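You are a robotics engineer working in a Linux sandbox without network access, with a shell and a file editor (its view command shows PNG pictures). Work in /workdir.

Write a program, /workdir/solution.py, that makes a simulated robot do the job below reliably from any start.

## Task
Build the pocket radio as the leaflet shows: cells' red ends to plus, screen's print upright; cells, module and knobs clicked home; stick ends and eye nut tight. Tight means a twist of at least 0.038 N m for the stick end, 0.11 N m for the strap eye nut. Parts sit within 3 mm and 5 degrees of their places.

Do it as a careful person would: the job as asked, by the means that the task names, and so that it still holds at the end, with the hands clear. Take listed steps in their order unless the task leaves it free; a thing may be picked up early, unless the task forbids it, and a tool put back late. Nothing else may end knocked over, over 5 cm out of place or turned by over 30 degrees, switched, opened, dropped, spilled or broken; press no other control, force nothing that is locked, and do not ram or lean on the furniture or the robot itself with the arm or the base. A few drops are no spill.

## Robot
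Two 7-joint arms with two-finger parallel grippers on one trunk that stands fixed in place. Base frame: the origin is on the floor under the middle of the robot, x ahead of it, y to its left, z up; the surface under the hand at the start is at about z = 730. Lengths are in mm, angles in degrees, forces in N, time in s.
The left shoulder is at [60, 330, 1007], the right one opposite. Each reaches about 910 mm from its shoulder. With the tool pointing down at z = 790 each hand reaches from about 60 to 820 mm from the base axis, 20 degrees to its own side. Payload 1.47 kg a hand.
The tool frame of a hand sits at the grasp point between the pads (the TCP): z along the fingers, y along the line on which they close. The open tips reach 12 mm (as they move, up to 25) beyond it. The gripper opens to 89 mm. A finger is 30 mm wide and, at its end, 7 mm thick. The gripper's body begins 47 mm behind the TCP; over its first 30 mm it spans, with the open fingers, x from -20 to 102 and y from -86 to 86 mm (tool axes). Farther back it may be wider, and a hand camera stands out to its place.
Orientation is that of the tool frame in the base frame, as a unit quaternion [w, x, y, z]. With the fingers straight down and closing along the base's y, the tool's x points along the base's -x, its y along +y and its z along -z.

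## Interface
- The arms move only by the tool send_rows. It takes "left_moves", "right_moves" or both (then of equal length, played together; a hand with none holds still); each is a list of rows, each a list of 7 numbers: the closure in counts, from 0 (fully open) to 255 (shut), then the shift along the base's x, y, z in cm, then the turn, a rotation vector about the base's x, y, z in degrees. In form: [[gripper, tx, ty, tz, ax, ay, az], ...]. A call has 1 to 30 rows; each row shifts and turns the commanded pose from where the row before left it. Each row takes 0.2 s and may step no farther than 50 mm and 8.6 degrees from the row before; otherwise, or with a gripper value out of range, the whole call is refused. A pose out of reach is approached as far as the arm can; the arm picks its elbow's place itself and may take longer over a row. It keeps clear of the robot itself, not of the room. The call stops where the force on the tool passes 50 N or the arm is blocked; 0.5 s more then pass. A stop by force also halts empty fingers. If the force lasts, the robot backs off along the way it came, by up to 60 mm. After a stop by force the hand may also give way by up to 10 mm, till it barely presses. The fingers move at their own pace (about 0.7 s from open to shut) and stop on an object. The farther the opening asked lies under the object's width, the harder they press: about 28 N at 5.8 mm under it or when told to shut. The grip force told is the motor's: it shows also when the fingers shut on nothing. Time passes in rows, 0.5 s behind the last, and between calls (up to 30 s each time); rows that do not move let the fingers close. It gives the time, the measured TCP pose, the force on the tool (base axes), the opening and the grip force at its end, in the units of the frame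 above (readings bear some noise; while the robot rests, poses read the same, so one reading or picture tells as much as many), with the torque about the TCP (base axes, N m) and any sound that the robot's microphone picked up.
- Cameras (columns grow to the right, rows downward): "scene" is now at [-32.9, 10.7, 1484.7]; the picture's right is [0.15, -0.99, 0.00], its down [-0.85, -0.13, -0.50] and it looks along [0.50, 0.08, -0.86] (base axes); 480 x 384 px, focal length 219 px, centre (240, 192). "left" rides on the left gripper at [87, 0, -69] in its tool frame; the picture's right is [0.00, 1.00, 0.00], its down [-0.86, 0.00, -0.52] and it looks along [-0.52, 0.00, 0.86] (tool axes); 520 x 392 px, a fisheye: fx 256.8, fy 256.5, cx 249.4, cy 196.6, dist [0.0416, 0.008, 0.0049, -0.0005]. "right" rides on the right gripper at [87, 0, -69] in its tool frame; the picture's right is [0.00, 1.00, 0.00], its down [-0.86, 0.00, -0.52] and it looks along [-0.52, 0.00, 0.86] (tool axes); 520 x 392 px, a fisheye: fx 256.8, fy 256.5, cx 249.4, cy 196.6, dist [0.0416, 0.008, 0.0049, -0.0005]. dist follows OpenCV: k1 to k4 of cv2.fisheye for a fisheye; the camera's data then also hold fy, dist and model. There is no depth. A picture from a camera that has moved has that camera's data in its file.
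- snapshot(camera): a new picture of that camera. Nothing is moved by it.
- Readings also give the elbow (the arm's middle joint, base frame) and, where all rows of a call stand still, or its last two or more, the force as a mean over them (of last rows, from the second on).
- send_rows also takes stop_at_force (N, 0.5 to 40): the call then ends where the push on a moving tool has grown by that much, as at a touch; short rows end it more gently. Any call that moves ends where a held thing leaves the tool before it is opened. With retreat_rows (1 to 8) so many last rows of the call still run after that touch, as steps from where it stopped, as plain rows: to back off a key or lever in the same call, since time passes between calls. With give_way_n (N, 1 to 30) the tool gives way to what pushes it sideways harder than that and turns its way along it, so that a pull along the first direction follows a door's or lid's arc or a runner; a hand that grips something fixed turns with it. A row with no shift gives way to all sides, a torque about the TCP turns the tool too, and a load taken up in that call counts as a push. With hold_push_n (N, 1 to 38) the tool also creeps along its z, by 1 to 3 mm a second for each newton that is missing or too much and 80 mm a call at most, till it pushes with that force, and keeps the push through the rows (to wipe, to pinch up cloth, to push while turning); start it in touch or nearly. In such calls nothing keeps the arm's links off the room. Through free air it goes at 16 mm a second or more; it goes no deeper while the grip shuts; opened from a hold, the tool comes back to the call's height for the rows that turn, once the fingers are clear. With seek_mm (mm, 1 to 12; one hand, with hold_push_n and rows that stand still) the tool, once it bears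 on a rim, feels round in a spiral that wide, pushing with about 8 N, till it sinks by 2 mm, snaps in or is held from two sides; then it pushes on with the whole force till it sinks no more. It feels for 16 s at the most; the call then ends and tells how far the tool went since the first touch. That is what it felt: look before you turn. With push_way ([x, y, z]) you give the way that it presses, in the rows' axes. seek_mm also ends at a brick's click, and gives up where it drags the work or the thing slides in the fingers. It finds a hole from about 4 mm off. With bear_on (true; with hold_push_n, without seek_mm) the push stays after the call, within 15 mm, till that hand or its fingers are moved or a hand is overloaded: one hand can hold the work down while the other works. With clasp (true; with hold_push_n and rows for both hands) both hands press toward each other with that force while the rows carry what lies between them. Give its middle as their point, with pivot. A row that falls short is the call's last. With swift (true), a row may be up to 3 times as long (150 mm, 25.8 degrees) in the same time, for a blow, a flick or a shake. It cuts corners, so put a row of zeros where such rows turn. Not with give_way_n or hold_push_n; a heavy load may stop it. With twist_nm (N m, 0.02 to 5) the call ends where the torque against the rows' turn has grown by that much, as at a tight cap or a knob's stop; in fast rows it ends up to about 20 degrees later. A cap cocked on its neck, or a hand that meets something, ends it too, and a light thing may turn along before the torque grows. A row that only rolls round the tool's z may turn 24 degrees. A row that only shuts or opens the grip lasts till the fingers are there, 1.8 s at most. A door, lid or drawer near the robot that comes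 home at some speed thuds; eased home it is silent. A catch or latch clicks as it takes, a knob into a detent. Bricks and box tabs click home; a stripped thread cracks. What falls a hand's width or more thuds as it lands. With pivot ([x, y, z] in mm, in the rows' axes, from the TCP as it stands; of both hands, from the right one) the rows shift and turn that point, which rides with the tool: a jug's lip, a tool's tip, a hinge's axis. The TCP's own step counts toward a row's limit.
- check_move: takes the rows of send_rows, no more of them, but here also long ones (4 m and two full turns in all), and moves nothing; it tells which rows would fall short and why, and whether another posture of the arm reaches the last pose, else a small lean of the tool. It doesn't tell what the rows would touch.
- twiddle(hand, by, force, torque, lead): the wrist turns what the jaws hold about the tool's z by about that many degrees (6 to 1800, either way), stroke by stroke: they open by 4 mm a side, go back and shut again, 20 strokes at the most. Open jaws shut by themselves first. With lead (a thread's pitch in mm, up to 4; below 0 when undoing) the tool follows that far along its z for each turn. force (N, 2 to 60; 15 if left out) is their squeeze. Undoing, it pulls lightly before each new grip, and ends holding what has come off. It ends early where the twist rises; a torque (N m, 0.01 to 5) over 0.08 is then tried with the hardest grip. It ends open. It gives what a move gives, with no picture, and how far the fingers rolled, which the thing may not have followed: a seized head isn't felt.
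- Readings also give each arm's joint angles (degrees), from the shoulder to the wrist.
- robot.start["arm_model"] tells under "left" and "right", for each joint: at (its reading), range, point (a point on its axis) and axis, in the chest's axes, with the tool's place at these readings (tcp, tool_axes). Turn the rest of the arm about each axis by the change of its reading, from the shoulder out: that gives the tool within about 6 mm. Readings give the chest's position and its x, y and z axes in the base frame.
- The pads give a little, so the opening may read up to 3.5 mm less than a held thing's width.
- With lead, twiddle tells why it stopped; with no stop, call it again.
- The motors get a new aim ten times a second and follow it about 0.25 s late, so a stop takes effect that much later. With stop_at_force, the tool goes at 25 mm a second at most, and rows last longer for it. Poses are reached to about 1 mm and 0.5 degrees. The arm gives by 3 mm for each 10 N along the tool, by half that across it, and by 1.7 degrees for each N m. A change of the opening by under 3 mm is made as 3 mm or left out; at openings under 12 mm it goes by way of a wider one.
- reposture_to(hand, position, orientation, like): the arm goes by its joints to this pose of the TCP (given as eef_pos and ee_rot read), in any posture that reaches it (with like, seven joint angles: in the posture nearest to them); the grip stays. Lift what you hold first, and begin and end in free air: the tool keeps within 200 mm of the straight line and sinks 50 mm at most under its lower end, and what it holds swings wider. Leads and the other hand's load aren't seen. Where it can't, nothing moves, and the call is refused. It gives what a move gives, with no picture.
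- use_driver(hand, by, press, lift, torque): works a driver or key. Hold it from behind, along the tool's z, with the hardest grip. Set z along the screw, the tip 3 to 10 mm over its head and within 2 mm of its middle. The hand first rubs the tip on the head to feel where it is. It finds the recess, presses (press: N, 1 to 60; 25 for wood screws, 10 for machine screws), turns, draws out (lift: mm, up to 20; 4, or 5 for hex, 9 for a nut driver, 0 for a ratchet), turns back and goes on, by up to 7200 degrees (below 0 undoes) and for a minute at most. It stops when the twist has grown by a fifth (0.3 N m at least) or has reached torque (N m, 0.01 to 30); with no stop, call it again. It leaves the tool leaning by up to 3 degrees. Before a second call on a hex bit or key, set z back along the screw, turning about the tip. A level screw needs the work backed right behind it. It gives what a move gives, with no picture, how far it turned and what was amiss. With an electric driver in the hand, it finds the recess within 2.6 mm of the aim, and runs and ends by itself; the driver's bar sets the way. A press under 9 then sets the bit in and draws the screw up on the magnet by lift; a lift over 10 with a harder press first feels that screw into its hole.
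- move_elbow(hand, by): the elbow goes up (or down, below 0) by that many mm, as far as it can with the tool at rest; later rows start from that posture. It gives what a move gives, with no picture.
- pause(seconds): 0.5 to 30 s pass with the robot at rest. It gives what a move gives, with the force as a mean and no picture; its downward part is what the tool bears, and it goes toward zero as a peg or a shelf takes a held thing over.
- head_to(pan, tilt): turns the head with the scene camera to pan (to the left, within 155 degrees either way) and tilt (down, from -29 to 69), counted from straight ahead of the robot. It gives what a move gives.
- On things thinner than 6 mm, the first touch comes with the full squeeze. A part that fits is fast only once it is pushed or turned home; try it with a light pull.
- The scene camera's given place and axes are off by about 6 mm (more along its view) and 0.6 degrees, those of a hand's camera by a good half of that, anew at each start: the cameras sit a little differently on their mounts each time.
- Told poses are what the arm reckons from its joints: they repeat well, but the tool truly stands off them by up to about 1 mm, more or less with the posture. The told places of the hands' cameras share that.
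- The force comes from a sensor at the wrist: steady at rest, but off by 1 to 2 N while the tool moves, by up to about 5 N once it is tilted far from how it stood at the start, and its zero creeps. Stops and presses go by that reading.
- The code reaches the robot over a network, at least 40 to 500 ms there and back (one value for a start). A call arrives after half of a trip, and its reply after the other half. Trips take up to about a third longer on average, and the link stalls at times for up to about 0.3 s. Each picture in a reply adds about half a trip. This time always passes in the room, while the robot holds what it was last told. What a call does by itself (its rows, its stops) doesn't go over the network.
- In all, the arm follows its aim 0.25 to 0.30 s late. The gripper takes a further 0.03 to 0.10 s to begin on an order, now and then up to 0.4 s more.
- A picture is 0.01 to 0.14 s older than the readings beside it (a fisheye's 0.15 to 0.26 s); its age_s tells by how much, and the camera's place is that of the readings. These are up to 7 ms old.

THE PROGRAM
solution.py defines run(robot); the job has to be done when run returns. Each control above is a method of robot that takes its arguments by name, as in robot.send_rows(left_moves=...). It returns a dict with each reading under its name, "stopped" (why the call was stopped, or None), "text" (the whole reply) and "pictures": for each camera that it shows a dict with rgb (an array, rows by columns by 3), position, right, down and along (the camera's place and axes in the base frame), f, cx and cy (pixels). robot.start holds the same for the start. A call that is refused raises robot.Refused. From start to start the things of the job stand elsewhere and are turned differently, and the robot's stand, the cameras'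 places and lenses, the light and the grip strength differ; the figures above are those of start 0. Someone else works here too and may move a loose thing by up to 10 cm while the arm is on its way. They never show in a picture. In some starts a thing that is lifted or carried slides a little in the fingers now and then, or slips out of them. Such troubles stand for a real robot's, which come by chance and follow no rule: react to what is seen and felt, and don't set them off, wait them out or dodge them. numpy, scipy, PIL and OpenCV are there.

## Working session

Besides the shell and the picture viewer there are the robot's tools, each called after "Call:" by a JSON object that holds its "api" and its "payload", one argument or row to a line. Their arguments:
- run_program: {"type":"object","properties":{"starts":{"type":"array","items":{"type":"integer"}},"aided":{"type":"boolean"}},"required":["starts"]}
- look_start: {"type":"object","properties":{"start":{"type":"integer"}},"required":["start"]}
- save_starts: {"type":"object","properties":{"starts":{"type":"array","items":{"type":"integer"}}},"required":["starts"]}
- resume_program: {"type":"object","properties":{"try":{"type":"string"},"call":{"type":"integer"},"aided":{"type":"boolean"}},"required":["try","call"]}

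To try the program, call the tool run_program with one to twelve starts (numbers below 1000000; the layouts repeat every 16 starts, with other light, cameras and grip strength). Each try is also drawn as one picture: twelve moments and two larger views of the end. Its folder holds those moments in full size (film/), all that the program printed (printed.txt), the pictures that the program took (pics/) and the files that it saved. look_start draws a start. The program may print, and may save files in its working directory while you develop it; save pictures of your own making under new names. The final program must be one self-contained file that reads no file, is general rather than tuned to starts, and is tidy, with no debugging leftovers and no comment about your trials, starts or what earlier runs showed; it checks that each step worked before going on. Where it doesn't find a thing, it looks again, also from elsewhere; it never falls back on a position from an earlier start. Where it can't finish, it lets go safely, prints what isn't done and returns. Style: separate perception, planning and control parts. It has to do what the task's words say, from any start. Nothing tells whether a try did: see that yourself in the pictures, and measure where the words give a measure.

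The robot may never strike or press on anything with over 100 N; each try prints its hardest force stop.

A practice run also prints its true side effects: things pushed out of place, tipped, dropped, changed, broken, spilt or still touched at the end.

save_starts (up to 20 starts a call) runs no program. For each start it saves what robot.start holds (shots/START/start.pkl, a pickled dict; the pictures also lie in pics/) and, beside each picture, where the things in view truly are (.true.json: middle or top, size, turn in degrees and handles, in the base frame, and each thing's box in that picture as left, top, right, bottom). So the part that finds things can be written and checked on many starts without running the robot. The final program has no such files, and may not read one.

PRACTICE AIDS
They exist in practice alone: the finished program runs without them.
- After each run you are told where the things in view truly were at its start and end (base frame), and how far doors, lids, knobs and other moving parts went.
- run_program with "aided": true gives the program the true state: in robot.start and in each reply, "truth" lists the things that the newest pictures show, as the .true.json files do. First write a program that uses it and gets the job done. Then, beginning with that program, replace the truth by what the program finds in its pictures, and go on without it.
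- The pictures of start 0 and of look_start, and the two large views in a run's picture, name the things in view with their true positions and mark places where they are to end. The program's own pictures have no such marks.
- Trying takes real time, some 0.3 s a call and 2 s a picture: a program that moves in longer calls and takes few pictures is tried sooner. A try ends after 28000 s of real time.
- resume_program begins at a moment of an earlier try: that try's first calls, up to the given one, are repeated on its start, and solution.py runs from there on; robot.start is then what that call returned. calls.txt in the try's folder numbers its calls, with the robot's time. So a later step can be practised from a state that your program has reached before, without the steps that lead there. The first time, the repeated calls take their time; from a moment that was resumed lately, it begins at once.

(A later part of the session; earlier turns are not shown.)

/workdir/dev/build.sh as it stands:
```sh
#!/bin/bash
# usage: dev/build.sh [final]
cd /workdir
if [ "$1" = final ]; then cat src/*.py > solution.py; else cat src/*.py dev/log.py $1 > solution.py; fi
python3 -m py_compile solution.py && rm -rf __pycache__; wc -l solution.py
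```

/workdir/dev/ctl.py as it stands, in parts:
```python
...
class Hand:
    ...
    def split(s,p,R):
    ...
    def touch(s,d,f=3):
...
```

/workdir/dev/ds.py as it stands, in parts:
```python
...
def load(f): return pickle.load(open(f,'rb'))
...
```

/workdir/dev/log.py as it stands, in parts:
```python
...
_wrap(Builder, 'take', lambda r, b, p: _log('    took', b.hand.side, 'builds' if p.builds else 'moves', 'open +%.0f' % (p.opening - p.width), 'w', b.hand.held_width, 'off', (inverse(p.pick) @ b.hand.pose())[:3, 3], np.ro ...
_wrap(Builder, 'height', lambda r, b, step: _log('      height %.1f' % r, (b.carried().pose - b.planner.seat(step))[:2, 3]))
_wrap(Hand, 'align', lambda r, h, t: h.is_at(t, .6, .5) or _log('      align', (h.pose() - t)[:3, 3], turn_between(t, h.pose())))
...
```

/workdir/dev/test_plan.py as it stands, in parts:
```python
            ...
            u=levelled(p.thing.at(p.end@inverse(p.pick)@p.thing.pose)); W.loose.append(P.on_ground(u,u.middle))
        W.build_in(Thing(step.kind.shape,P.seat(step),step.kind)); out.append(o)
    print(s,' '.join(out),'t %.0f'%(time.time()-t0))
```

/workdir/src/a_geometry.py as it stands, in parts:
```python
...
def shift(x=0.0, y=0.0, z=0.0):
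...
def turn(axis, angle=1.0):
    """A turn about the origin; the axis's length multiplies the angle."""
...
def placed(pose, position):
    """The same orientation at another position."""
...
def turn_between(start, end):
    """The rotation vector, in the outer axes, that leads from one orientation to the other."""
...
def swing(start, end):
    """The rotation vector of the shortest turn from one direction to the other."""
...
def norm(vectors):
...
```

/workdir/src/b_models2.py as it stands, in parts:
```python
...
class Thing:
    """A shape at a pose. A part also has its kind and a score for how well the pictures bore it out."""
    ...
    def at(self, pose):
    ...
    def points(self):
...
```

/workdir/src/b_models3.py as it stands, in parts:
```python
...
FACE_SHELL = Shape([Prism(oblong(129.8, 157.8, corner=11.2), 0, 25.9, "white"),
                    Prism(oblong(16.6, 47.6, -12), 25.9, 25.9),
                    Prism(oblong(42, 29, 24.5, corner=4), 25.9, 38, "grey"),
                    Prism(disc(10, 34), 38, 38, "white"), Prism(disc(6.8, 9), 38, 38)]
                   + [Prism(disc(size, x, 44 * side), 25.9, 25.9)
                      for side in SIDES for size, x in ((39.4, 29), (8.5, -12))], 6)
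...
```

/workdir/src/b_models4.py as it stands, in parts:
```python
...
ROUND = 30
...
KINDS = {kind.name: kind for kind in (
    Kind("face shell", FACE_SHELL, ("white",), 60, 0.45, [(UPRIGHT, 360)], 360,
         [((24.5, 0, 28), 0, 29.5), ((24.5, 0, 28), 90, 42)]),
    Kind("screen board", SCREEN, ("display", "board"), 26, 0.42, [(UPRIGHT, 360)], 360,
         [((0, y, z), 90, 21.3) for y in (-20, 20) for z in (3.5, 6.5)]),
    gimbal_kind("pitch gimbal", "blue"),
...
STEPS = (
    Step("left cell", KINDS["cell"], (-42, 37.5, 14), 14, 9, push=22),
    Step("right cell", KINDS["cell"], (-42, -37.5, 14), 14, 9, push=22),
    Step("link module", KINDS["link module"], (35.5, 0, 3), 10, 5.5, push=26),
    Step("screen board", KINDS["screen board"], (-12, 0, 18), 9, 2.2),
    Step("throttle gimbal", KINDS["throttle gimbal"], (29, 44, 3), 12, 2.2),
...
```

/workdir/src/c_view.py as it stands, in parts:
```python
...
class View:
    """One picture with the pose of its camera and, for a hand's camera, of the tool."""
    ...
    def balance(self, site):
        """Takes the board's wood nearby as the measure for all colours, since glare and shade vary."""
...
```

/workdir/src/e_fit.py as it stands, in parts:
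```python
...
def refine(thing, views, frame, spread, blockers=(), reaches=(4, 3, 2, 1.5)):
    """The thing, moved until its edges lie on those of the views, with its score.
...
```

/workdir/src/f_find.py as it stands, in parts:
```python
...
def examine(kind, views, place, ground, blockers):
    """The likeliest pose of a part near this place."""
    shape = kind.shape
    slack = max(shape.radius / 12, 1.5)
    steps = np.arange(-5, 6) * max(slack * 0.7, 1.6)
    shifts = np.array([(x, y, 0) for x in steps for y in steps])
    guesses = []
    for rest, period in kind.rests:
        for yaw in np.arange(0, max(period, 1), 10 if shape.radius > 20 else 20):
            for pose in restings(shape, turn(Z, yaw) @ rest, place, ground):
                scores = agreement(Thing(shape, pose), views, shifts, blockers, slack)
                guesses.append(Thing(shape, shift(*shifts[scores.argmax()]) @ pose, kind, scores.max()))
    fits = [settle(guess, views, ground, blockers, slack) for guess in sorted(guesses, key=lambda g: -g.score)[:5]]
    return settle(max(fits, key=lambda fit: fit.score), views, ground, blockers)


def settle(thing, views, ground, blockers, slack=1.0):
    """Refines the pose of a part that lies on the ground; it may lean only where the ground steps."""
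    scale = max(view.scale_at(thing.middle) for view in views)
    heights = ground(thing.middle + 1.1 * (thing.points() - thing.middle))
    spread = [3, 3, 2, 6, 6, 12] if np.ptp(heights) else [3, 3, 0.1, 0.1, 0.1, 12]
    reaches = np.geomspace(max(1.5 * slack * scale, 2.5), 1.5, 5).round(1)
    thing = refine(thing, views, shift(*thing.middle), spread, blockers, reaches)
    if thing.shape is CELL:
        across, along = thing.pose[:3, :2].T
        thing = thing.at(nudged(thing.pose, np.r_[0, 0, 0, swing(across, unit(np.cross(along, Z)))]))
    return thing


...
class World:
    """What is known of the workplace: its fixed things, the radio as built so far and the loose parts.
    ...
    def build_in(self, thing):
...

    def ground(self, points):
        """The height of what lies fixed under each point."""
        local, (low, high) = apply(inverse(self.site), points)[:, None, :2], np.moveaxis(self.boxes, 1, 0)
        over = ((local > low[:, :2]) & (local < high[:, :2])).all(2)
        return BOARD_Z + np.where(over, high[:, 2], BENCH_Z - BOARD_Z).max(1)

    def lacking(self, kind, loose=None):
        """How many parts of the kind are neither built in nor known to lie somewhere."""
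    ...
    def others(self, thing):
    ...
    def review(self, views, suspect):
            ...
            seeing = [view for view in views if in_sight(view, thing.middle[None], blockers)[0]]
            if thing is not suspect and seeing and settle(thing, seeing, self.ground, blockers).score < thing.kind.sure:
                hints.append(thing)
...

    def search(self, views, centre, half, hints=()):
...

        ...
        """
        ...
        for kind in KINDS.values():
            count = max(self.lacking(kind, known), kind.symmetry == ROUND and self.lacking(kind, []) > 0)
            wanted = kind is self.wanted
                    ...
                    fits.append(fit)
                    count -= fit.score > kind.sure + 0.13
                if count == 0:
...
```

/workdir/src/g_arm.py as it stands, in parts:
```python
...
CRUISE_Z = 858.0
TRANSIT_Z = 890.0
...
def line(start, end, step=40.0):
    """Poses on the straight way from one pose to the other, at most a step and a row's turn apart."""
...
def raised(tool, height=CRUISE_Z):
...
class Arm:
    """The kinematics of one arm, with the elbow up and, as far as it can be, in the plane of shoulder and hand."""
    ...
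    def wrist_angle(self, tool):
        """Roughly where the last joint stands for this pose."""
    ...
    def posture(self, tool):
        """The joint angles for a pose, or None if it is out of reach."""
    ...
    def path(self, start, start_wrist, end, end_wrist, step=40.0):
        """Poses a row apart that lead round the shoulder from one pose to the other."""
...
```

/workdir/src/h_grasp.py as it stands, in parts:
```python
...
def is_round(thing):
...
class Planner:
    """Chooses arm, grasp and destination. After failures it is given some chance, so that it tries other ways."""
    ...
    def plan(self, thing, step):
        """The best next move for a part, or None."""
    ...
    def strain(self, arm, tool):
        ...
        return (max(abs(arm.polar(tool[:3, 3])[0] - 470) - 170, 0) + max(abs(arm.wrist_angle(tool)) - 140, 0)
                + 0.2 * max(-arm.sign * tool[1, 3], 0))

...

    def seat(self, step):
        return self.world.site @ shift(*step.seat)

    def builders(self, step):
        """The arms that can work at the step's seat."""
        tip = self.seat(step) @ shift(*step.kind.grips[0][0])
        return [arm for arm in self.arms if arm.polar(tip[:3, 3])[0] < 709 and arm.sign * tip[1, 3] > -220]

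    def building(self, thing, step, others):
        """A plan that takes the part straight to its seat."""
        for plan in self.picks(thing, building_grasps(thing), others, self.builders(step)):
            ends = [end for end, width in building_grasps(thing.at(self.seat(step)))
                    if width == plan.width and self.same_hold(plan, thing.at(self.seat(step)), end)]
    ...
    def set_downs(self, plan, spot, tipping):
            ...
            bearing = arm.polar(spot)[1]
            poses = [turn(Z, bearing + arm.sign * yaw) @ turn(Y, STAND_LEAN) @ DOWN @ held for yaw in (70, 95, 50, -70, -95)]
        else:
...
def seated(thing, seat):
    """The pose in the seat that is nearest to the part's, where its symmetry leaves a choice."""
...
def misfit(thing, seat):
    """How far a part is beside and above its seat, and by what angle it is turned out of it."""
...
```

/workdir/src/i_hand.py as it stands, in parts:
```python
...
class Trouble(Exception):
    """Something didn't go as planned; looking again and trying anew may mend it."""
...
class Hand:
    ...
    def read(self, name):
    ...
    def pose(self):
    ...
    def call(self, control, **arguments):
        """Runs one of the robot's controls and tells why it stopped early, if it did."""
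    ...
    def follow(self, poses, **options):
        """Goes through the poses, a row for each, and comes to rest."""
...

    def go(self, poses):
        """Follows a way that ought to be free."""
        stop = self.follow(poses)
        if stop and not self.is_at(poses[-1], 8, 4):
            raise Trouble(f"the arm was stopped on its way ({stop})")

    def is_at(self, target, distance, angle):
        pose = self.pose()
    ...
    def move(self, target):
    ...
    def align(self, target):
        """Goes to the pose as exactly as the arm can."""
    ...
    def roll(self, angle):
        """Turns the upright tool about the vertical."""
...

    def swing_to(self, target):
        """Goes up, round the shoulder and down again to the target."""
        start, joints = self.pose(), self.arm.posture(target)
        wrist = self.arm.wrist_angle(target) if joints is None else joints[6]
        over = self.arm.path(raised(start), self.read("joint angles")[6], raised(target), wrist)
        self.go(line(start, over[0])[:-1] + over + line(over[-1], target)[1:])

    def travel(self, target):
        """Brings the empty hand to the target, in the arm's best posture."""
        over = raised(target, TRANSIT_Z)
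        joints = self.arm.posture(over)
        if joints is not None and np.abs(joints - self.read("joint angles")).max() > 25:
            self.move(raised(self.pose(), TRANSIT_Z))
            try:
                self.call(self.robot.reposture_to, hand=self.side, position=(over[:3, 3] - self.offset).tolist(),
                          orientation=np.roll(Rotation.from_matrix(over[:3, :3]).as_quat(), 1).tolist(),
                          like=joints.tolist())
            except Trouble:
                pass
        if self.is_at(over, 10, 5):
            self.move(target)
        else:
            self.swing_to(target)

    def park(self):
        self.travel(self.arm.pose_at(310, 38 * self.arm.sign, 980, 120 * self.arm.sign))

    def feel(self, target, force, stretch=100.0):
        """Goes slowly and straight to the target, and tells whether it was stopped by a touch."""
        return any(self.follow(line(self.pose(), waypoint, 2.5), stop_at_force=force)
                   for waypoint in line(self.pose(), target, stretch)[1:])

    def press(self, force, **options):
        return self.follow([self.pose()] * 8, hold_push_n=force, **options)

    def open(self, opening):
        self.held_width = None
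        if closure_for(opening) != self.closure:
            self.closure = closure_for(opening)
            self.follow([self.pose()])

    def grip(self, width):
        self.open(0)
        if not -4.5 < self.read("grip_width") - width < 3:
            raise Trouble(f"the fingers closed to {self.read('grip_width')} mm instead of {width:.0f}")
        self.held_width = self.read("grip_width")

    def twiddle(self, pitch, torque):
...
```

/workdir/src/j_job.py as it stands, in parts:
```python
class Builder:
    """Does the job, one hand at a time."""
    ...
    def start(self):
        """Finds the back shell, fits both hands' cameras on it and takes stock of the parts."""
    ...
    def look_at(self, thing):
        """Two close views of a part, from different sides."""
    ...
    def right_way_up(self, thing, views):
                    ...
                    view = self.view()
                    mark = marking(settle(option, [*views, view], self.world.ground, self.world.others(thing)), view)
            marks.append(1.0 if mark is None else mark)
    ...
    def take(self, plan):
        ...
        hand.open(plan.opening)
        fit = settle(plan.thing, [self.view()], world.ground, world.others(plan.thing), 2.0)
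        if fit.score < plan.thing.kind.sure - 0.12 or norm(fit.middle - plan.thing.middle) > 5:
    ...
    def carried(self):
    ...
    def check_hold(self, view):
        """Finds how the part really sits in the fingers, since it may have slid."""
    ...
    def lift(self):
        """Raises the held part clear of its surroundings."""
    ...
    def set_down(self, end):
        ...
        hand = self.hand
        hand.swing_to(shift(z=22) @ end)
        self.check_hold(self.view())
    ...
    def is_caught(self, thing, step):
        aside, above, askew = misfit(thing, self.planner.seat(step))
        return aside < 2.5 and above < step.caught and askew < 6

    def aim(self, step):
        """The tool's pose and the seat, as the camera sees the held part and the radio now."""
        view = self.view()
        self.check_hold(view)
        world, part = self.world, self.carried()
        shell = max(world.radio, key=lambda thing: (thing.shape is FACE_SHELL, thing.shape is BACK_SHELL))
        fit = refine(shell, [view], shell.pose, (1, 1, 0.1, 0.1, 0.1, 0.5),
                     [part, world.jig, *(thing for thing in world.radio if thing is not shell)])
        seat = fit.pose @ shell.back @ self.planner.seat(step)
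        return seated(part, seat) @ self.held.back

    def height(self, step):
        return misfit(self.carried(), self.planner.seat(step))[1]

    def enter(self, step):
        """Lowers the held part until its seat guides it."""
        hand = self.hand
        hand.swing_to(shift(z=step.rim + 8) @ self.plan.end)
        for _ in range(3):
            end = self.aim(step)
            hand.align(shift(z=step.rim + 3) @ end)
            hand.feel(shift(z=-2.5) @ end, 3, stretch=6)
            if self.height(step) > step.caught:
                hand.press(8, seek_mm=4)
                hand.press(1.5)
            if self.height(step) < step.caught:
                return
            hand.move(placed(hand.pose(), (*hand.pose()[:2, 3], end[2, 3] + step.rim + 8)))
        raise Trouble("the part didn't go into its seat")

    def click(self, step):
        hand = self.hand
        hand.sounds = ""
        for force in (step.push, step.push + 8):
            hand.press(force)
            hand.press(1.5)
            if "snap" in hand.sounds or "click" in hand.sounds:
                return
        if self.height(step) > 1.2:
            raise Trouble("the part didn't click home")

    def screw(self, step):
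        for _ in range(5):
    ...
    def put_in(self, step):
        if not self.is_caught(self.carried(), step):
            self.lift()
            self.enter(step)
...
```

```bash
cd /workdir && cat > dev/snap.py <<'E'
import sys; sys.path.insert(0,'/workdir/dev')
from ds import *
def snap(run,n):
    f=glob.glob(f'/workdir/runs/{run}/snap_{n:03d}_*')[0]; d=load(f); h=d['hand']
    v=View(d['pic'],np.array(d['state'][h+'_eef_pos'])+d['offset'],d['state'][h+'_grip_width'],d['mount']); v.d=d; v.truth=d['truth']; v.hand=h
    if d['site'] is not None: v.balance(d['site'])
    return v
def world(v):
    d=v.d; W=World(d['site'])
    for k,p in d['radio'][1:]: W.build_in(Thing(KINDS[k].shape,p,KINDS[k]))
    W.loose=[Thing(KINDS[k].shape,p,KINDS[k],sc) for k,p,sc in d['loose']]; return W
def planner(W,s): st=load(f'/workdir/shots/{s%16}/start.pkl'); return Planner(W,[Arm(st,h) for h in('right','left')])
def held(v): k,p=v.d['held']; return Thing(KINDS[k].shape,v.tool@p,KINDS[k])
E
cat > /tmp/t.py <<'E'
import sys; sys.path.insert(0,'/workdir/dev')
from snap import *
v=snap('012_start38',44); W=world(v); P=planner(W,38); P.active=P.arms[1]
t=[t for t in W.loose if t.kind.name=='link module'][0]; p=P.plan(t,STEPS[2]); print(p.pick.round(3).tolist(),p.end.round(3).tolist(),p.arm.posture(p.end),p.arm.posture(raised(p.end)))
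E
python3 /tmp/t.py
```

```text
[[0.549, -0.823, -0.147, 399.32], [-0.795, -0.568, 0.213, -148.205], [-0.259, 0.0, -0.966, 769.24], [0.0, 0.0, 0.0, 1.0]] [[0.201, 0.828, 0.524, 354.813], [0.297, -0.561, 0.773, -101.953], [0.934, -0.0, -0.358, 765.04], [0.0, 0.0, 0.0, 1.0]] [ 88.46  67.4  -20.64  67.14 -29.94  96.57 137.88] [ 88.98  56.08 -20.    71.72 -34.11 101.62 134.21]
```

```bash
cd /workdir && cat > dev/exp1.py <<'E'

def run(robot):
    B=Builder(robot); R,L=B.hands['right'],B.hands['left']; R.park(); L.park()
    def fix(p): p=np.array(p); p[:3,:3]=Rotation.from_matrix(p[:3,:3]).as_matrix(); return p
    pick=fix([[0.549, -0.823, -0.147, 399.32], [-0.795, -0.568, 0.213, -148.205], [-0.259, 0.0, -0.966, 820], [0.0, 0.0, 0.0, 1.0]]); end=fix([[0.201, 0.828, 0.524, 354.813], [0.297, -0.561, 0.773, -101.953], [0.934, -0.0, -0.358, 820], [0.0, 0.0, 0.0, 1.0]])
    L.travel(pick); L.swing_to(end)
    print(L.read('eef_pos'),turn_between(L.pose(),end),L.read('joint angles'),L.read('elbow'),[l for l in L.reply['text'].split('\n') if not l.startswith(('left','right','chest','head'))])
    r=L.call(robot.move_elbow,hand='left',by=150); print(L.read('eef_pos'),L.read('joint angles'),L.read('elbow'),L.reply['clock'],r)
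    L.move(end); print(L.read('eef_pos'),turn_between(L.pose(),end),L.read('joint angles'))
E
dev/build.sh dev/exp1.py
```

```text
1853 solution.py
```

Call:
{"api": "run_program", "payload": {
  "starts": [38],
  "aided": true
}}

```text
start 38: the program ran to its end; ended at 23 s after 8 calls; force stops 0; side effects: none; picture: runs/014_start38/film.png
truly, at the start (base frame, mm): screen board middle [360.0, -271.0, 754.0], turned -87.0 degrees; throttle gimbal middle [581.0, -318.0, 765.0], turned 38.0 degrees; pitch gimbal middle [597.0, -112.0, 765.0], turned -81.0 degrees; radio face shell middle [534.0, 241.0, 760.0], turned 69.0 degrees; lithium cell middle [351.0, 322.0, 739.0], turned -28.0 degrees; lithium cell middle [354.0, 57.0, 750.0], turned -77.0 degrees; link module middle [279.0, -122.0, 747.0], turned 103.0 degrees; stick end middle [448.0, -155.0, 747.0], turned -103.0 degrees; trim knob middle [335.0, 122.0, 747.0], turned 33.0 degrees; stick end middle [466.0, 81.0, 747.0], turned -69.0 degrees; trim knob middle [458.0, -188.0, 747.0], turned 169.0 degrees; strap eye nut middle [443.0, 112.0, 749.0], turned -118.0 degrees; radio back shell middle [493.0, -25.0, 768.0], turned -90.0 degrees; radio building board middle [458.0, -25.0, 739.0], turned -90.0 degrees; radio leaflet middle [770.0, -56.0, 863.0], turned -87.0 degrees; scrap tray middle [688.0, 290.0, 742.0], turned -90.0 degrees
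truly, at the end (base frame, mm): screen board middle [360.0, -271.0, 754.0], turned -87.0 degrees; throttle gimbal middle [581.0, -318.0, 765.0], turned 38.0 degrees; pitch gimbal middle [597.0, -112.0, 765.0], turned -81.0 degrees; radio face shell middle [534.0, 241.0, 760.0], turned 69.0 degrees; lithium cell middle [351.0, 322.0, 739.0], turned -28.0 degrees; lithium cell middle [354.0, 57.0, 750.0], turned -77.0 degrees; link module middle [279.0, -122.0, 747.0], turned 103.0 degrees; stick end middle [448.0, -155.0, 747.0], turned -103.0 degrees; trim knob middle [335.0, 122.0, 747.0], turned 33.0 degrees; stick end middle [466.0, 81.0, 747.0], turned -69.0 degrees; trim knob middle [458.0, -188.0, 747.0], turned 169.0 degrees; strap eye nut middle [443.0, 112.0, 749.0], turned -118.0 degrees; radio building board middle [458.0, -25.0, 739.0], turned -90.0 degrees; radio back shell middle [493.0, -25.0, 768.0], turned -90.0 degrees; radio leaflet middle [770.0, -56.0, 863.0], turned -87.0 degrees
[356.9, -104.6, 857.6] [-0.1 -5.7  1.6] [47.1, 67.4, 55.5, 67.7, -81.7, 131.0, 146.2] [220.0, 94.0, 1092.2] ['clock: 20.4']
[356.9, -104.5, 857.5] [47.8, 66.5, 53.5, 67.7, -80.1, 130.0, 146.0] [218.1, 93.0, 1094.9] 21.6 None
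[356.9, -104.6, 857.6] [-0.2 -5.6  1.7] [47.8, 66.5, 53.5, 67.7, -80.1, 130.0, 146.0]
```

```bash
cd /workdir && cat > dev/ed.py <<'E'
def ed(p,*pairs):
    p='/workdir/'+p; s=open(p).read()
    for a,b in zip(pairs[::2],pairs[1::2]):
        assert s.count(a)>=1,('missing',p,a)
        s=s.replace(a,b)
    open(p,'w').write(s)
def between(p,a,b,new):
    p='/workdir/'+p; s=open(p).read(); i=s.index(a); j=s.index(b,i) if b else len(s)
    open(p,'w').write(s[:i]+new+s[j:])
E
cat > /tmp/e.py <<'E'
import sys; sys.path.insert(0,'/workdir/dev')
from ed import *
ed('src/f_find.py',
"count = max(self.lacking(kind, known), kind.symmetry == ROUND and self.lacking(kind, []) > 0)",
"count = max(self.lacking(kind, known), int(kind.symmetry == ROUND and self.lacking(kind, []) > 0))",
"count -= fit.score > kind.sure + 0.13","count -= int(fit.score > kind.sure + 0.13)",
'''    return settle(max(fits, key=lambda fit: fit.score), views, ground, blockers)
''','''    return settle(max(fits, key=lambda fit: fit.score + 0.015 * is_level(fit)), views, blockers)


def is_level(thing):
    return np.abs(thing.pose[2, :3]).max() > 0.9999
''',
"settle(guess, views, ground, blockers, slack)","settle(guess, views, blockers, slack)",
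'''def settle(thing, views, ground, blockers, slack=1.0):
    """Refines the pose of a part that lies on the ground; it may lean only where the ground steps."""
''','''def settle(thing, views, blockers, slack=1.0):
    """Refines the pose of a lying part. Its height and lean are left alone if it is level or seen only once."""
''',
'''    heights = ground(thing.middle + 1.1 * (thing.points() - thing.middle))
    spread = [3, 3, 2, 6, 6, 12] if np.ptp(heights) else [3, 3, 0.1, 0.1, 0.1, 12]
''','''    spread = [3, 3, 0.01, 0.01, 0.01, 12] if is_level(thing) or len(views) < 2 else [3, 3, 2, 6, 6, 12]
''',
"settle(thing, seeing, self.ground, blockers).score","settle(thing, seeing, blockers).score",
'''    def ground(self, points):''','''    def seat(self, step):
        return self.radio[0].pose @ shift(*step.seat)

    def track(self, views, blockers=()):
        """Follows the radio, which has some play in its jig, by the outline of its upper shell."""
        shell = next((thing for thing in self.radio if thing.shape is FACE_SHELL), self.radio[0])
        blockers = [self.jig, *blockers, *(thing for thing in self.radio if thing is not shell)]
        fit = refine(shell, views, shell.pose, (1, 1, 0.01, 0.01, 0.01, 0.5), blockers)
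        if fit.score > 0.55:
            self.radio = [thing.at(fit.pose @ shell.back @ thing.pose) for thing in self.radio]

    def ground(self, points):''')
ed('src/h_grasp.py',
'''    def seat(self, step):
        return self.world.site @ shift(*step.seat)

''','',"self.seat(step)","self.world.seat(step)",
"0.2 * max(-arm.sign * tool[1, 3], 0)","0.5 * max(-arm.sign * tool[1, 3], 0)",
"for yaw in (70, 95, 50, -70, -95)","for yaw in (88, 72, 105)")
ed('src/b_models4.py',"[((24.5, 0, 28), 0, 29.5), ((24.5, 0, 28), 90, 42)]","[((24.5, 0, 28), 90, 46), ((24.5, 0, 29), 0, 30)]")
between('src/i_hand.py',"    def go(self","    def is_at",'''    def go(self, poses):
        """Follows a way that ought to be free."""
        stop = self.follow(poses)
        if not self.is_at(poses[-1], 6, 3):
            raise Trouble(f"the arm didn't get all the way ({stop or 'it fell short'})")

''')
between('src/i_hand.py',"    def swing_to","    def park",'''    def swing_to(self, target):
        """Goes up, round the shoulder and down again to the target."""
        start, joints = self.pose(), self.arm.posture(target)
        wrist = self.arm.wrist_angle(target) if joints is None else joints[6]
        over = self.arm.path(raised(start), self.read("joint angles")[6], raised(target), wrist)
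        self.go(line(start, over[0])[:-1] + over + line(over[-1], target)[1:])

    def reposture_to(self, target):
        """Goes up, over the target by the joints into the arm's best posture, and down again."""
        over = raised(target, TRANSIT_Z)
        joints = self.arm.posture(over)
        self.follow(line(self.pose(), raised(self.pose(), TRANSIT_Z)))
        if joints is None or self.pose()[2, 3] < CRUISE_Z - 3:
            raise Trouble("the arm found no way")
        self.call(self.robot.reposture_to, hand=self.side, position=(over[:3, 3] - self.offset).tolist(),
                  orientation=np.roll(Rotation.from_matrix(over[:3, :3]).as_quat(), 1).tolist(), like=joints.tolist())
        self.move(target)

    def travel(self, target):
        """Goes to the target over all that lies on the bench: by rows with a load or if it is near, else by joints."""
        joints, held = self.arm.posture(raised(target)), self.held_width
        near = joints is None or np.abs(joints - self.read("joint angles")).max() < 25
        first, second = (self.swing_to, self.reposture_to)[::1 if held or near else -1]
        try:
            first(target)
        except Trouble:
            if held != self.held_width:
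                raise
            second(target)

''')
between('src/i_hand.py',"    def feel","    def open",'''    def feel(self, target, force, stretch=100.0):
        """Goes slowly and straight to the target, and tells whether it was stopped by a touch."""
        for waypoint in line(self.pose(), target, stretch)[1:]:
            if self.follow(line(self.pose(), waypoint, 2.5), stop_at_force=force):
                return True
        if not self.is_at(target, 4, 3):
            raise Trouble("the arm fell short")
        return False

    def press(self, force, **options):
        """Pushes along the tool, then eases off."""
        self.follow([self.pose()] * 8, hold_push_n=force, **options)
        self.follow([self.pose()] * 5, hold_push_n=1.5)

    def rub(self, radius):
        """Presses lightly while it goes round in a widening circle."""
        steps = [radius * min(k / 8, 1) * turn(Z, 45 * k)[:3, 0] for k in range(17)] + [np.zeros(3)] * 3
        self.follow([shift(*step) @ self.pose() for step in steps], hold_push_n=3)

''')
ed('src/j_job.py',
"settle(option, [*views, view], self.world.ground, self.world.others(thing))","settle(option, [*views, view], self.world.others(thing))",
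"settle(plan.thing, [self.view()], world.ground, world.others(plan.thing), 2.0)","settle(plan.thing, [self.view()], world.others(plan.thing), 2.0)",
"hand.swing_to(shift(z=22) @ end)","hand.travel(shift(z=22) @ end)",
"self.planner.seat(step)","self.world.seat(step)")
between('src/j_job.py',"    def aim(","    def screw",'''    def aim(self, step):
        """The tool's pose that brings the held part into its seat, as the camera sees both now."""
        view = self.view()
        self.check_hold(view)
        self.world.track([view], [self.carried()])
        end = seated(self.carried(), self.world.seat(step)) @ self.held.back
        if norm(swing(end[:3, 2], -Z)) > 9:
            raise Trouble("the part hangs askew in the fingers")
        return end

    def height(self, step):
        return misfit(self.carried(), self.world.seat(step))[1]

    def enter(self, step):
        """Lowers the held part until its seat guides it; where it catches on the rim, it feels around."""
        hand, over = self.hand, shift(z=step.rim + 8)
        hand.travel(over @ self.plan.end)
        for attempt in range(4):
            end = self.aim(step)
            hand.align(shift(z=step.rim + 3) @ end)
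            hand.feel(shift(z=-2.5) @ end, 3, stretch=7)
            if self.height(step) < step.caught:
                return
            hand.rub(1.3)
            if self.height(step) > step.caught and (attempt > 1 or is_round(self.held)):
                hand.press(8, seek_mm=4)
            self.check_hold(self.view())
            if self.is_caught(self.carried(), step):
                return
            hand.move(placed(hand.pose(), (*hand.pose()[:2, 3], (over @ end)[2, 3])))
        raise Trouble("the part didn't go into its seat")

    def click(self, step):
        for force in (step.push, step.push + 8):
            self.hand.press(force)
            if "snap" in self.hand.sounds or "click" in self.hand.sounds:
                return
        self.check_hold(self.view())
        if self.height(step) > 1.2:
            raise Trouble("the part didn't click home")

''')
ed('src/j_job.py',"""        if not self.is_caught(self.carried(), step):
            self.lift()""","""        self.hand.sounds = ""
        if not self.is_caught(self.carried(), step):
            self.lift()""",
"""        world, seat = self.world, self.world.seat(step)
        thing = thing.at(seated(thing, seat))
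        views = self.look_at(thing)
""","""        world, views = self.world, self.look_at(thing)
        if step.kind.shape is not FACE_SHELL:
            world.track(views, [thing])
        seat = world.seat(step)
        thing = thing.at(seated(thing, seat))
""")
ed('dev/log.py',"b.planner.seat(step)","b.world.seat(step)")
ed('dev/test_plan.py',"P.seat(step)","W.seat(step)")
E
python3 /tmp/e.py; dev/build.sh; export OMP_NUM_THREADS=1; python3 dev/test_plan.py 0 2>&1 | grep -v '^\[' & python3 dev/test_plan.py 1 | grep -v '^\['; wait
```

```text
1875 solution.py
0 L L R R R R L ltL L R rtR ltL t 2
2 L L R R R R L rsrtR R L ltL rsrtR t 3
4 L L L R R R L ltL R R lsltL ltL t 3
6 L L10 rt10R R R R L lsltL L rsR rtR lsltL t 4
8 L L R R R R L rtR R R ltL ltL t 3
10 L L R R R R L rtR R L lsltL ltL t 2
12 L lsL R R R R L rsrtR R L rtR rtR t 3
14 L L10 R R R R L ltL L R lsltL ltR t 3
1 L L L R R R L lsltL L R rtR lsltL t 3
3 L7 L R R R R L ltL L R rtR ltL t 2
5 L L L R R L L lsltL R R rtR ltL t 2
7 L L L R R R L rtR R R lsltL ltL t 3
9 L lsL R R R R L rtR R L rsrtR ltR t 5
11 L L R R R L L lsltL L R lsltL ltL t 3
13 L L10 R R10 R R L rtR R lsL ltL ltR t 3
15 L R R R R R L ltL R lsL ltL ltR t 3
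```

```bash
cd /workdir && ls && wc -l src/*.py dev/log.py solution.py
```

```text
dev
pics
runs
shots
solution.py
src
src_old
start0
    83 src/a_geometry.py
    17 src/b_models.py
   168 src/b_models2.py
    45 src/b_models3.py
   100 src/b_models4.py
   102 src/c_view.py
    69 src/d_calib.py
   106 src/e_fit.py
   214 src/f_find.py
    27 src/f_marks.py
    98 src/g_arm.py
   278 src/h_grasp.py
   154 src/i_hand.py
   344 src/j_job.py
    70 dev/log.py
  1875 solution.py
  3750 total
```

```bash
cd /workdir && cat src/j_job.py
```

```text
class Builder:
    """Does the job, one hand at a time."""

    def __init__(self, robot):
        self.robot = robot
        self.hands = {side: Hand(robot, side) for side in ("right", "left")}
        self.hand = self.world = self.planner = None
        self.plan = self.held = None

    # ----- Getting to know the workplace

    def set_site(self, shell):
        self.world = World(shell)
        self.planner = Planner(self.world, [hand.arm for hand in self.hands.values()])

    def use(self, arm):
        """Makes this arm the working one; the other one gets out of the way."""
        if self.hand and self.hand.arm is not arm:
            self.hand.park()
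        self.hand, self.planner.active = self.hands[arm.side], arm

    def view(self):
        view = self.hand.view()
        view.balance(self.world.site)
        return view

    def start(self):
        """Finds the back shell, fits both hands' cameras on it and takes stock of the parts."""
        for hand in self.hands.values():
            hand.open(WIDEST)
            hand.park()
        self.set_site(self.spot_shell())
        views = []
        for hand in self.hands.values():
            self.use(hand.arm)
            shell = self.fit_camera()
            if views:
                hand.offset = (self.world.site - shell)[:3, 3]
            else:
                self.set_site(shell)
            views += self.overview(hand.arm)
        self.world.search(views, apply(self.world.site, WORK_AREA[0]), WORK_AREA[1])

    def spot_shell(self):
        for pan, tilt in ((0, 58), (15, 50), (-15, 50), (0, 66), (0, 40)):
            self.robot.head_to(pan=pan, tilt=tilt)
            view = View(self.robot.snapshot(camera="scene")["pictures"]["scene"])
            shell, score = find_shell(view, shift(500, 0, BOARD_Z), (300, 350))
            if score > 0.45:
                return shell
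        raise Trouble("the back shell wasn't found")

    def fit_camera(self):
        """Fits the working hand's camera on the back shell's floor marks, and returns the shell's pose."""
        hand, shell = self.hand, self.world.site
        for height, twist in ((914, 30), (940, 45), (900, 15)):
            hand.travel(self.planner.look_pose(hand.arm, shell[:3, 3], height, twist))
            views = [hand.view()]
            shell, score = find_shell(views[0], shell, (60, 60))
            if score > 0.45:
                hand.move(self.planner.look_pose(hand.arm, shell[:3, 3], height - 70, twist))
                views.append(hand.view())
                for _ in range(3):
                    hand.roll(95 * hand.arm.sign)
                    views.append(hand.view())
                mount, fitted, marks = calibrate(views, shell)
                if marks >= 12:
                    hand.mount = mount
                    return fitted
        raise Trouble(f"the {hand.side} hand's camera couldn't make out the back shell")

    def overview(self, arm):
        self.use(arm)
        self.hand.open(WIDEST)
        views = []
        for pose in self.planner.survey_poses(arm):
            self.hand.travel(pose)
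            views.append(self.view())
        return views

    def look_at(self, thing):
        """Two close views of a part, from different sides."""
        hand, height = self.hand, max(838, 780 + thing.shape.radius, thing.middle[2] + 65)
        hand.travel(self.planner.look_pose(hand.arm, thing.middle, height, 20 + 0.6 * self.planner.jitter()))
        hand.open(WIDEST)
        views = [self.view()]
        hand.roll(80 * hand.arm.sign)
        return views + [self.view()]

    # ----- Finding the next part

    def choices(self, step):
        """The known parts that could serve the step, the handiest first."""
        def cost(thing):
            plan = self.planner.plan(thing, step)
            return plan.cost - 500 * plan.builds - 300 * thing.score if plan else 1e4 - thing.score

        things = [thing for thing in self.world.loose if thing.kind is step.kind]
        return sorted(things, key=lambda thing: (not self.is_caught(thing, step), cost(thing)))

    def search_everywhere(self, step):
        world = self.world
        arms = sorted(self.planner.arms, key=lambda arm: arm is not self.planner.active)
        views = [view for arm in arms for view in self.overview(arm)]
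        for ghosts in (world.ghosts, []):
            if not self.choices(step):
                world.ghosts = ghosts
                world.search(views, apply(world.site, WORK_AREA[0]), WORK_AREA[1])
        if not self.choices(step):
            world.lenience = min(world.lenience + 0.04, 0.12)
            raise Trouble("the part wasn't found")

    def locate(self, step):
        """A part for the step, freshly seen from close by."""
        world = self.world
        if not self.choices(step):
            self.search_everywhere(step)
        suspect = self.choices(step)[0]
        for _ in range(2):
            self.use(self.planner.looker(suspect, step))
            views, before = self.look_at(suspect), list(world.loose)
            world.review(views, suspect)
            found = [thing for thing in world.loose if thing.kind is step.kind and thing not in before]
            if not found:
                world.ghosts.append(suspect)
                raise Trouble("the part isn't where it was expected")
            thing = min(found, key=lambda thing: norm(thing.middle - suspect.middle))
            if norm(thing.middle - suspect.middle) < 40:
                break
            suspect = thing
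        if step.kind.bore or step.kind.ribbed:
            world.loose.remove(thing)
            thing = self.right_way_up(thing, views)
            world.loose.append(thing)
        return thing

    def right_way_up(self, thing, views):
        """Of the poses that share the part's outline, the one that its ribs or its bore bear out."""
        options, marks = lookalikes(thing), []
        for option in options:
            mark = max(filter(None, (marking(option, view) for view in views)), default=None)
            if abs(telling_face(option)[2, 2]) < 0.6 and (mark or 0) < 2:
                pose = self.planner.face_look_pose(self.hand.arm, option)
                if pose is not None:
                    self.hand.travel(pose)
                    view = self.view()
                    mark = marking(settle(option, [*views, view], self.world.others(thing)), view)
            marks.append(1.0 if mark is None else mark)
            if marks[-1] > 2:
                break
        return options[int(np.argmax(marks))]

    # ----- Handling a part

    def take(self, plan):
        """Looks once more from right above, then grips the part."""
        world = self.world
        self.use(plan.arm)
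        hand = self.hand
        hand.travel(plan.hover())
        hand.open(plan.opening)
        fit = settle(plan.thing, [self.view()], world.others(plan.thing), 2.0)
        if fit.score < plan.thing.kind.sure - 0.12 or norm(fit.middle - plan.thing.middle) > 5:
            raise Trouble("the part is no longer in its place")
        pick = shift(*(fit.middle - plan.thing.middle) * (1, 1, 0)) @ plan.pick
        hand.move(pick @ inverse(plan.pick) @ plan.hover())
        if hand.feel(pick, 4):
            if not hand.is_at(pick, 3, 3):
                raise Trouble("the fingers met something beside the part")
            hand.move(hand.pose() @ shift(z=-1.5))
        else:
            hand.align(pick)
        hand.grip(plan.width)
        x, _, z = (inverse(hand.pose()) @ pick)[:3, 3]
        self.plan, self.held = plan, plan.thing.at(shift(x, 0, z) @ inverse(plan.pick) @ plan.thing.pose)
        world.loose.remove(plan.thing)

    def carried(self):
        return self.held.at(self.hand.pose() @ self.held.pose)

    def check_hold(self, view):
        """Finds how the part really sits in the fingers, since it may have slid."""
        tool = self.hand.pose()
        tips = tool @ shift(z=finger_reach(self.plan.width))
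        fit = refine(self.carried(), [view], tips, (3, 0.3, 1, 0.2, 3, 0.2), reaches=(8, 5, 3, 2, 1.5))
        if fit.score > 0.35:
            self.held = fit.at(inverse(tool) @ fit.pose)

    def lift(self):
        """Raises the held part clear of its surroundings."""
        if self.hand.feel(shift(z=10) @ self.hand.pose(), 15):
            self.let_go()
            raise Trouble("the part didn't come free")

    def let_go(self, margin=None):
        """Opens the fingers just enough and takes the hand away; returns the part as it was left."""
        hand, thing = self.hand, self.carried()
        hand.open(self.plan.opening if margin is None else self.plan.width + margin)
        self.held = None
        hand.move(raised(hand.pose()))
        return thing

    def set_down(self, end):
        """Brings the held part over the end pose and lowers it until it stands."""
        hand = self.hand
        hand.travel(shift(z=22) @ end)
        self.check_hold(self.view())
        hand.feel(shift(z=-10) @ end, 3)
        thing = levelled(self.let_go())
        self.world.loose.append(self.planner.on_ground(thing, thing.middle))

    # ----- Putting a part in

    def is_caught(self, thing, step):
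        aside, above, askew = misfit(thing, self.world.seat(step))
        return aside < 2.5 and above < step.caught and askew < 6

    def aim(self, step):
        """The tool's pose that brings the held part into its seat, as the camera sees both now."""
        view = self.view()
        self.check_hold(view)
        self.world.track([view], [self.carried()])
        end = seated(self.carried(), self.world.seat(step)) @ self.held.back
        if norm(swing(end[:3, 2], -Z)) > 9:
            raise Trouble("the part hangs askew in the fingers")
        return end

    def height(self, step):
        return misfit(self.carried(), self.world.seat(step))[1]

    def enter(self, step):
        """Lowers the held part until its seat guides it; where it catches on the rim, it feels around."""
        hand, over = self.hand, shift(z=step.rim + 8)
        hand.travel(over @ self.plan.end)
        for attempt in range(4):
            end = self.aim(step)
            hand.align(shift(z=step.rim + 3) @ end)
            hand.feel(shift(z=-2.5) @ end, 3, stretch=7)
            if self.height(step) < step.caught:
                return
            hand.rub(1.3)
            if self.height(step) > step.caught and (attempt > 1 or is_round(self.held)):
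                hand.press(8, seek_mm=4)
            self.check_hold(self.view())
            if self.is_caught(self.carried(), step):
                return
            hand.move(placed(hand.pose(), (*hand.pose()[:2, 3], (over @ end)[2, 3])))
        raise Trouble("the part didn't go into its seat")

    def click(self, step):
        for force in (step.push, step.push + 8):
            self.hand.press(force)
            if "snap" in self.hand.sounds or "click" in self.hand.sounds:
                return
        self.check_hold(self.view())
        if self.height(step) > 1.2:
            raise Trouble("the part didn't click home")

    def screw(self, step):
        for _ in range(5):
            rolled, tight = self.hand.twiddle(*step.thread)
            if tight and rolled < 45:
                return
        raise Trouble("the part didn't get tight")

    def confirm(self, step, thing):
        """Looks whether the part sits in its place, and from then on counts it as a piece of the radio."""
        world, views = self.world, self.look_at(thing)
        if step.kind.shape is not FACE_SHELL:
            world.track(views, [thing])
        seat = world.seat(step)
        thing = thing.at(seated(thing, seat))
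        fit = refine(thing, views, thing.pose, (2, 2, 2, 3, 3, 3), [] if step.kind.shape is FACE_SHELL else world.radio)
        aside, above, askew = misfit(fit, seat)
        if fit.score < 0.25 or np.hypot(aside, above) > 4:
            world.loose.append(fit)
            raise Trouble("the part isn't seen in its place")
        world.build_in(thing)

    def put_in(self, step):
        self.hand.sounds = ""
        if not self.is_caught(self.carried(), step):
            self.lift()
            self.enter(step)
        self.world.strayed = True
        if step.push:
            self.click(step)
        if step.thread:
            self.screw(step)
        self.confirm(step, self.let_go(8))

    # ----- The job

    def recover(self):
        """Gets the hand empty and clear after a trouble, and notes where the part is to be looked for."""
        hand = self.hand
        if self.held and hand.held_width:
            try:
                self.lift()
                self.set_down(self.plan.pick)
            except Trouble:
                pass
        if self.held:
            self.world.strayed = True
            thing = self.let_go(8)
            self.world.loose.append(self.planner.on_ground(thing, thing.middle))
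        if hand.closure == 255:
            hand.open(hand.read("grip_width") + 8)
        hand.move(raised(hand.pose()))

    def build(self, step):
        world, planner = self.world, self.planner
        world.wanted, world.lenience, world.strayed, planner.chance = step.kind, 0.0, False, 0.0
        for _ in range(14):
            try:
                plan = planner.plan(self.locate(step), step)
                if plan is None:
                    raise Trouble("the part lies where it can't be gripped")
                self.take(plan)
                if plan.builds:
                    return self.put_in(step)
                self.lift()
                self.set_down(plan.end)
            except Trouble as trouble:
                print(f"{step.name}: {trouble}.")
                planner.chance += 30
                self.recover()
        raise Trouble(f"the {step.name} couldn't be put in")


def run(robot):
    builder, remaining = Builder(robot), list(STEPS)
    try:
        builder.start()
        while remaining:
            builder.build(remaining[0])
            remaining.pop(0)
        print("The radio is built.")
    except Trouble as trouble:
        print(f"Stopped, as {trouble}. Not done: {', '.join(step.name for step in remaining)}.")
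    if builder.hand:
        builder.hand.park()
```

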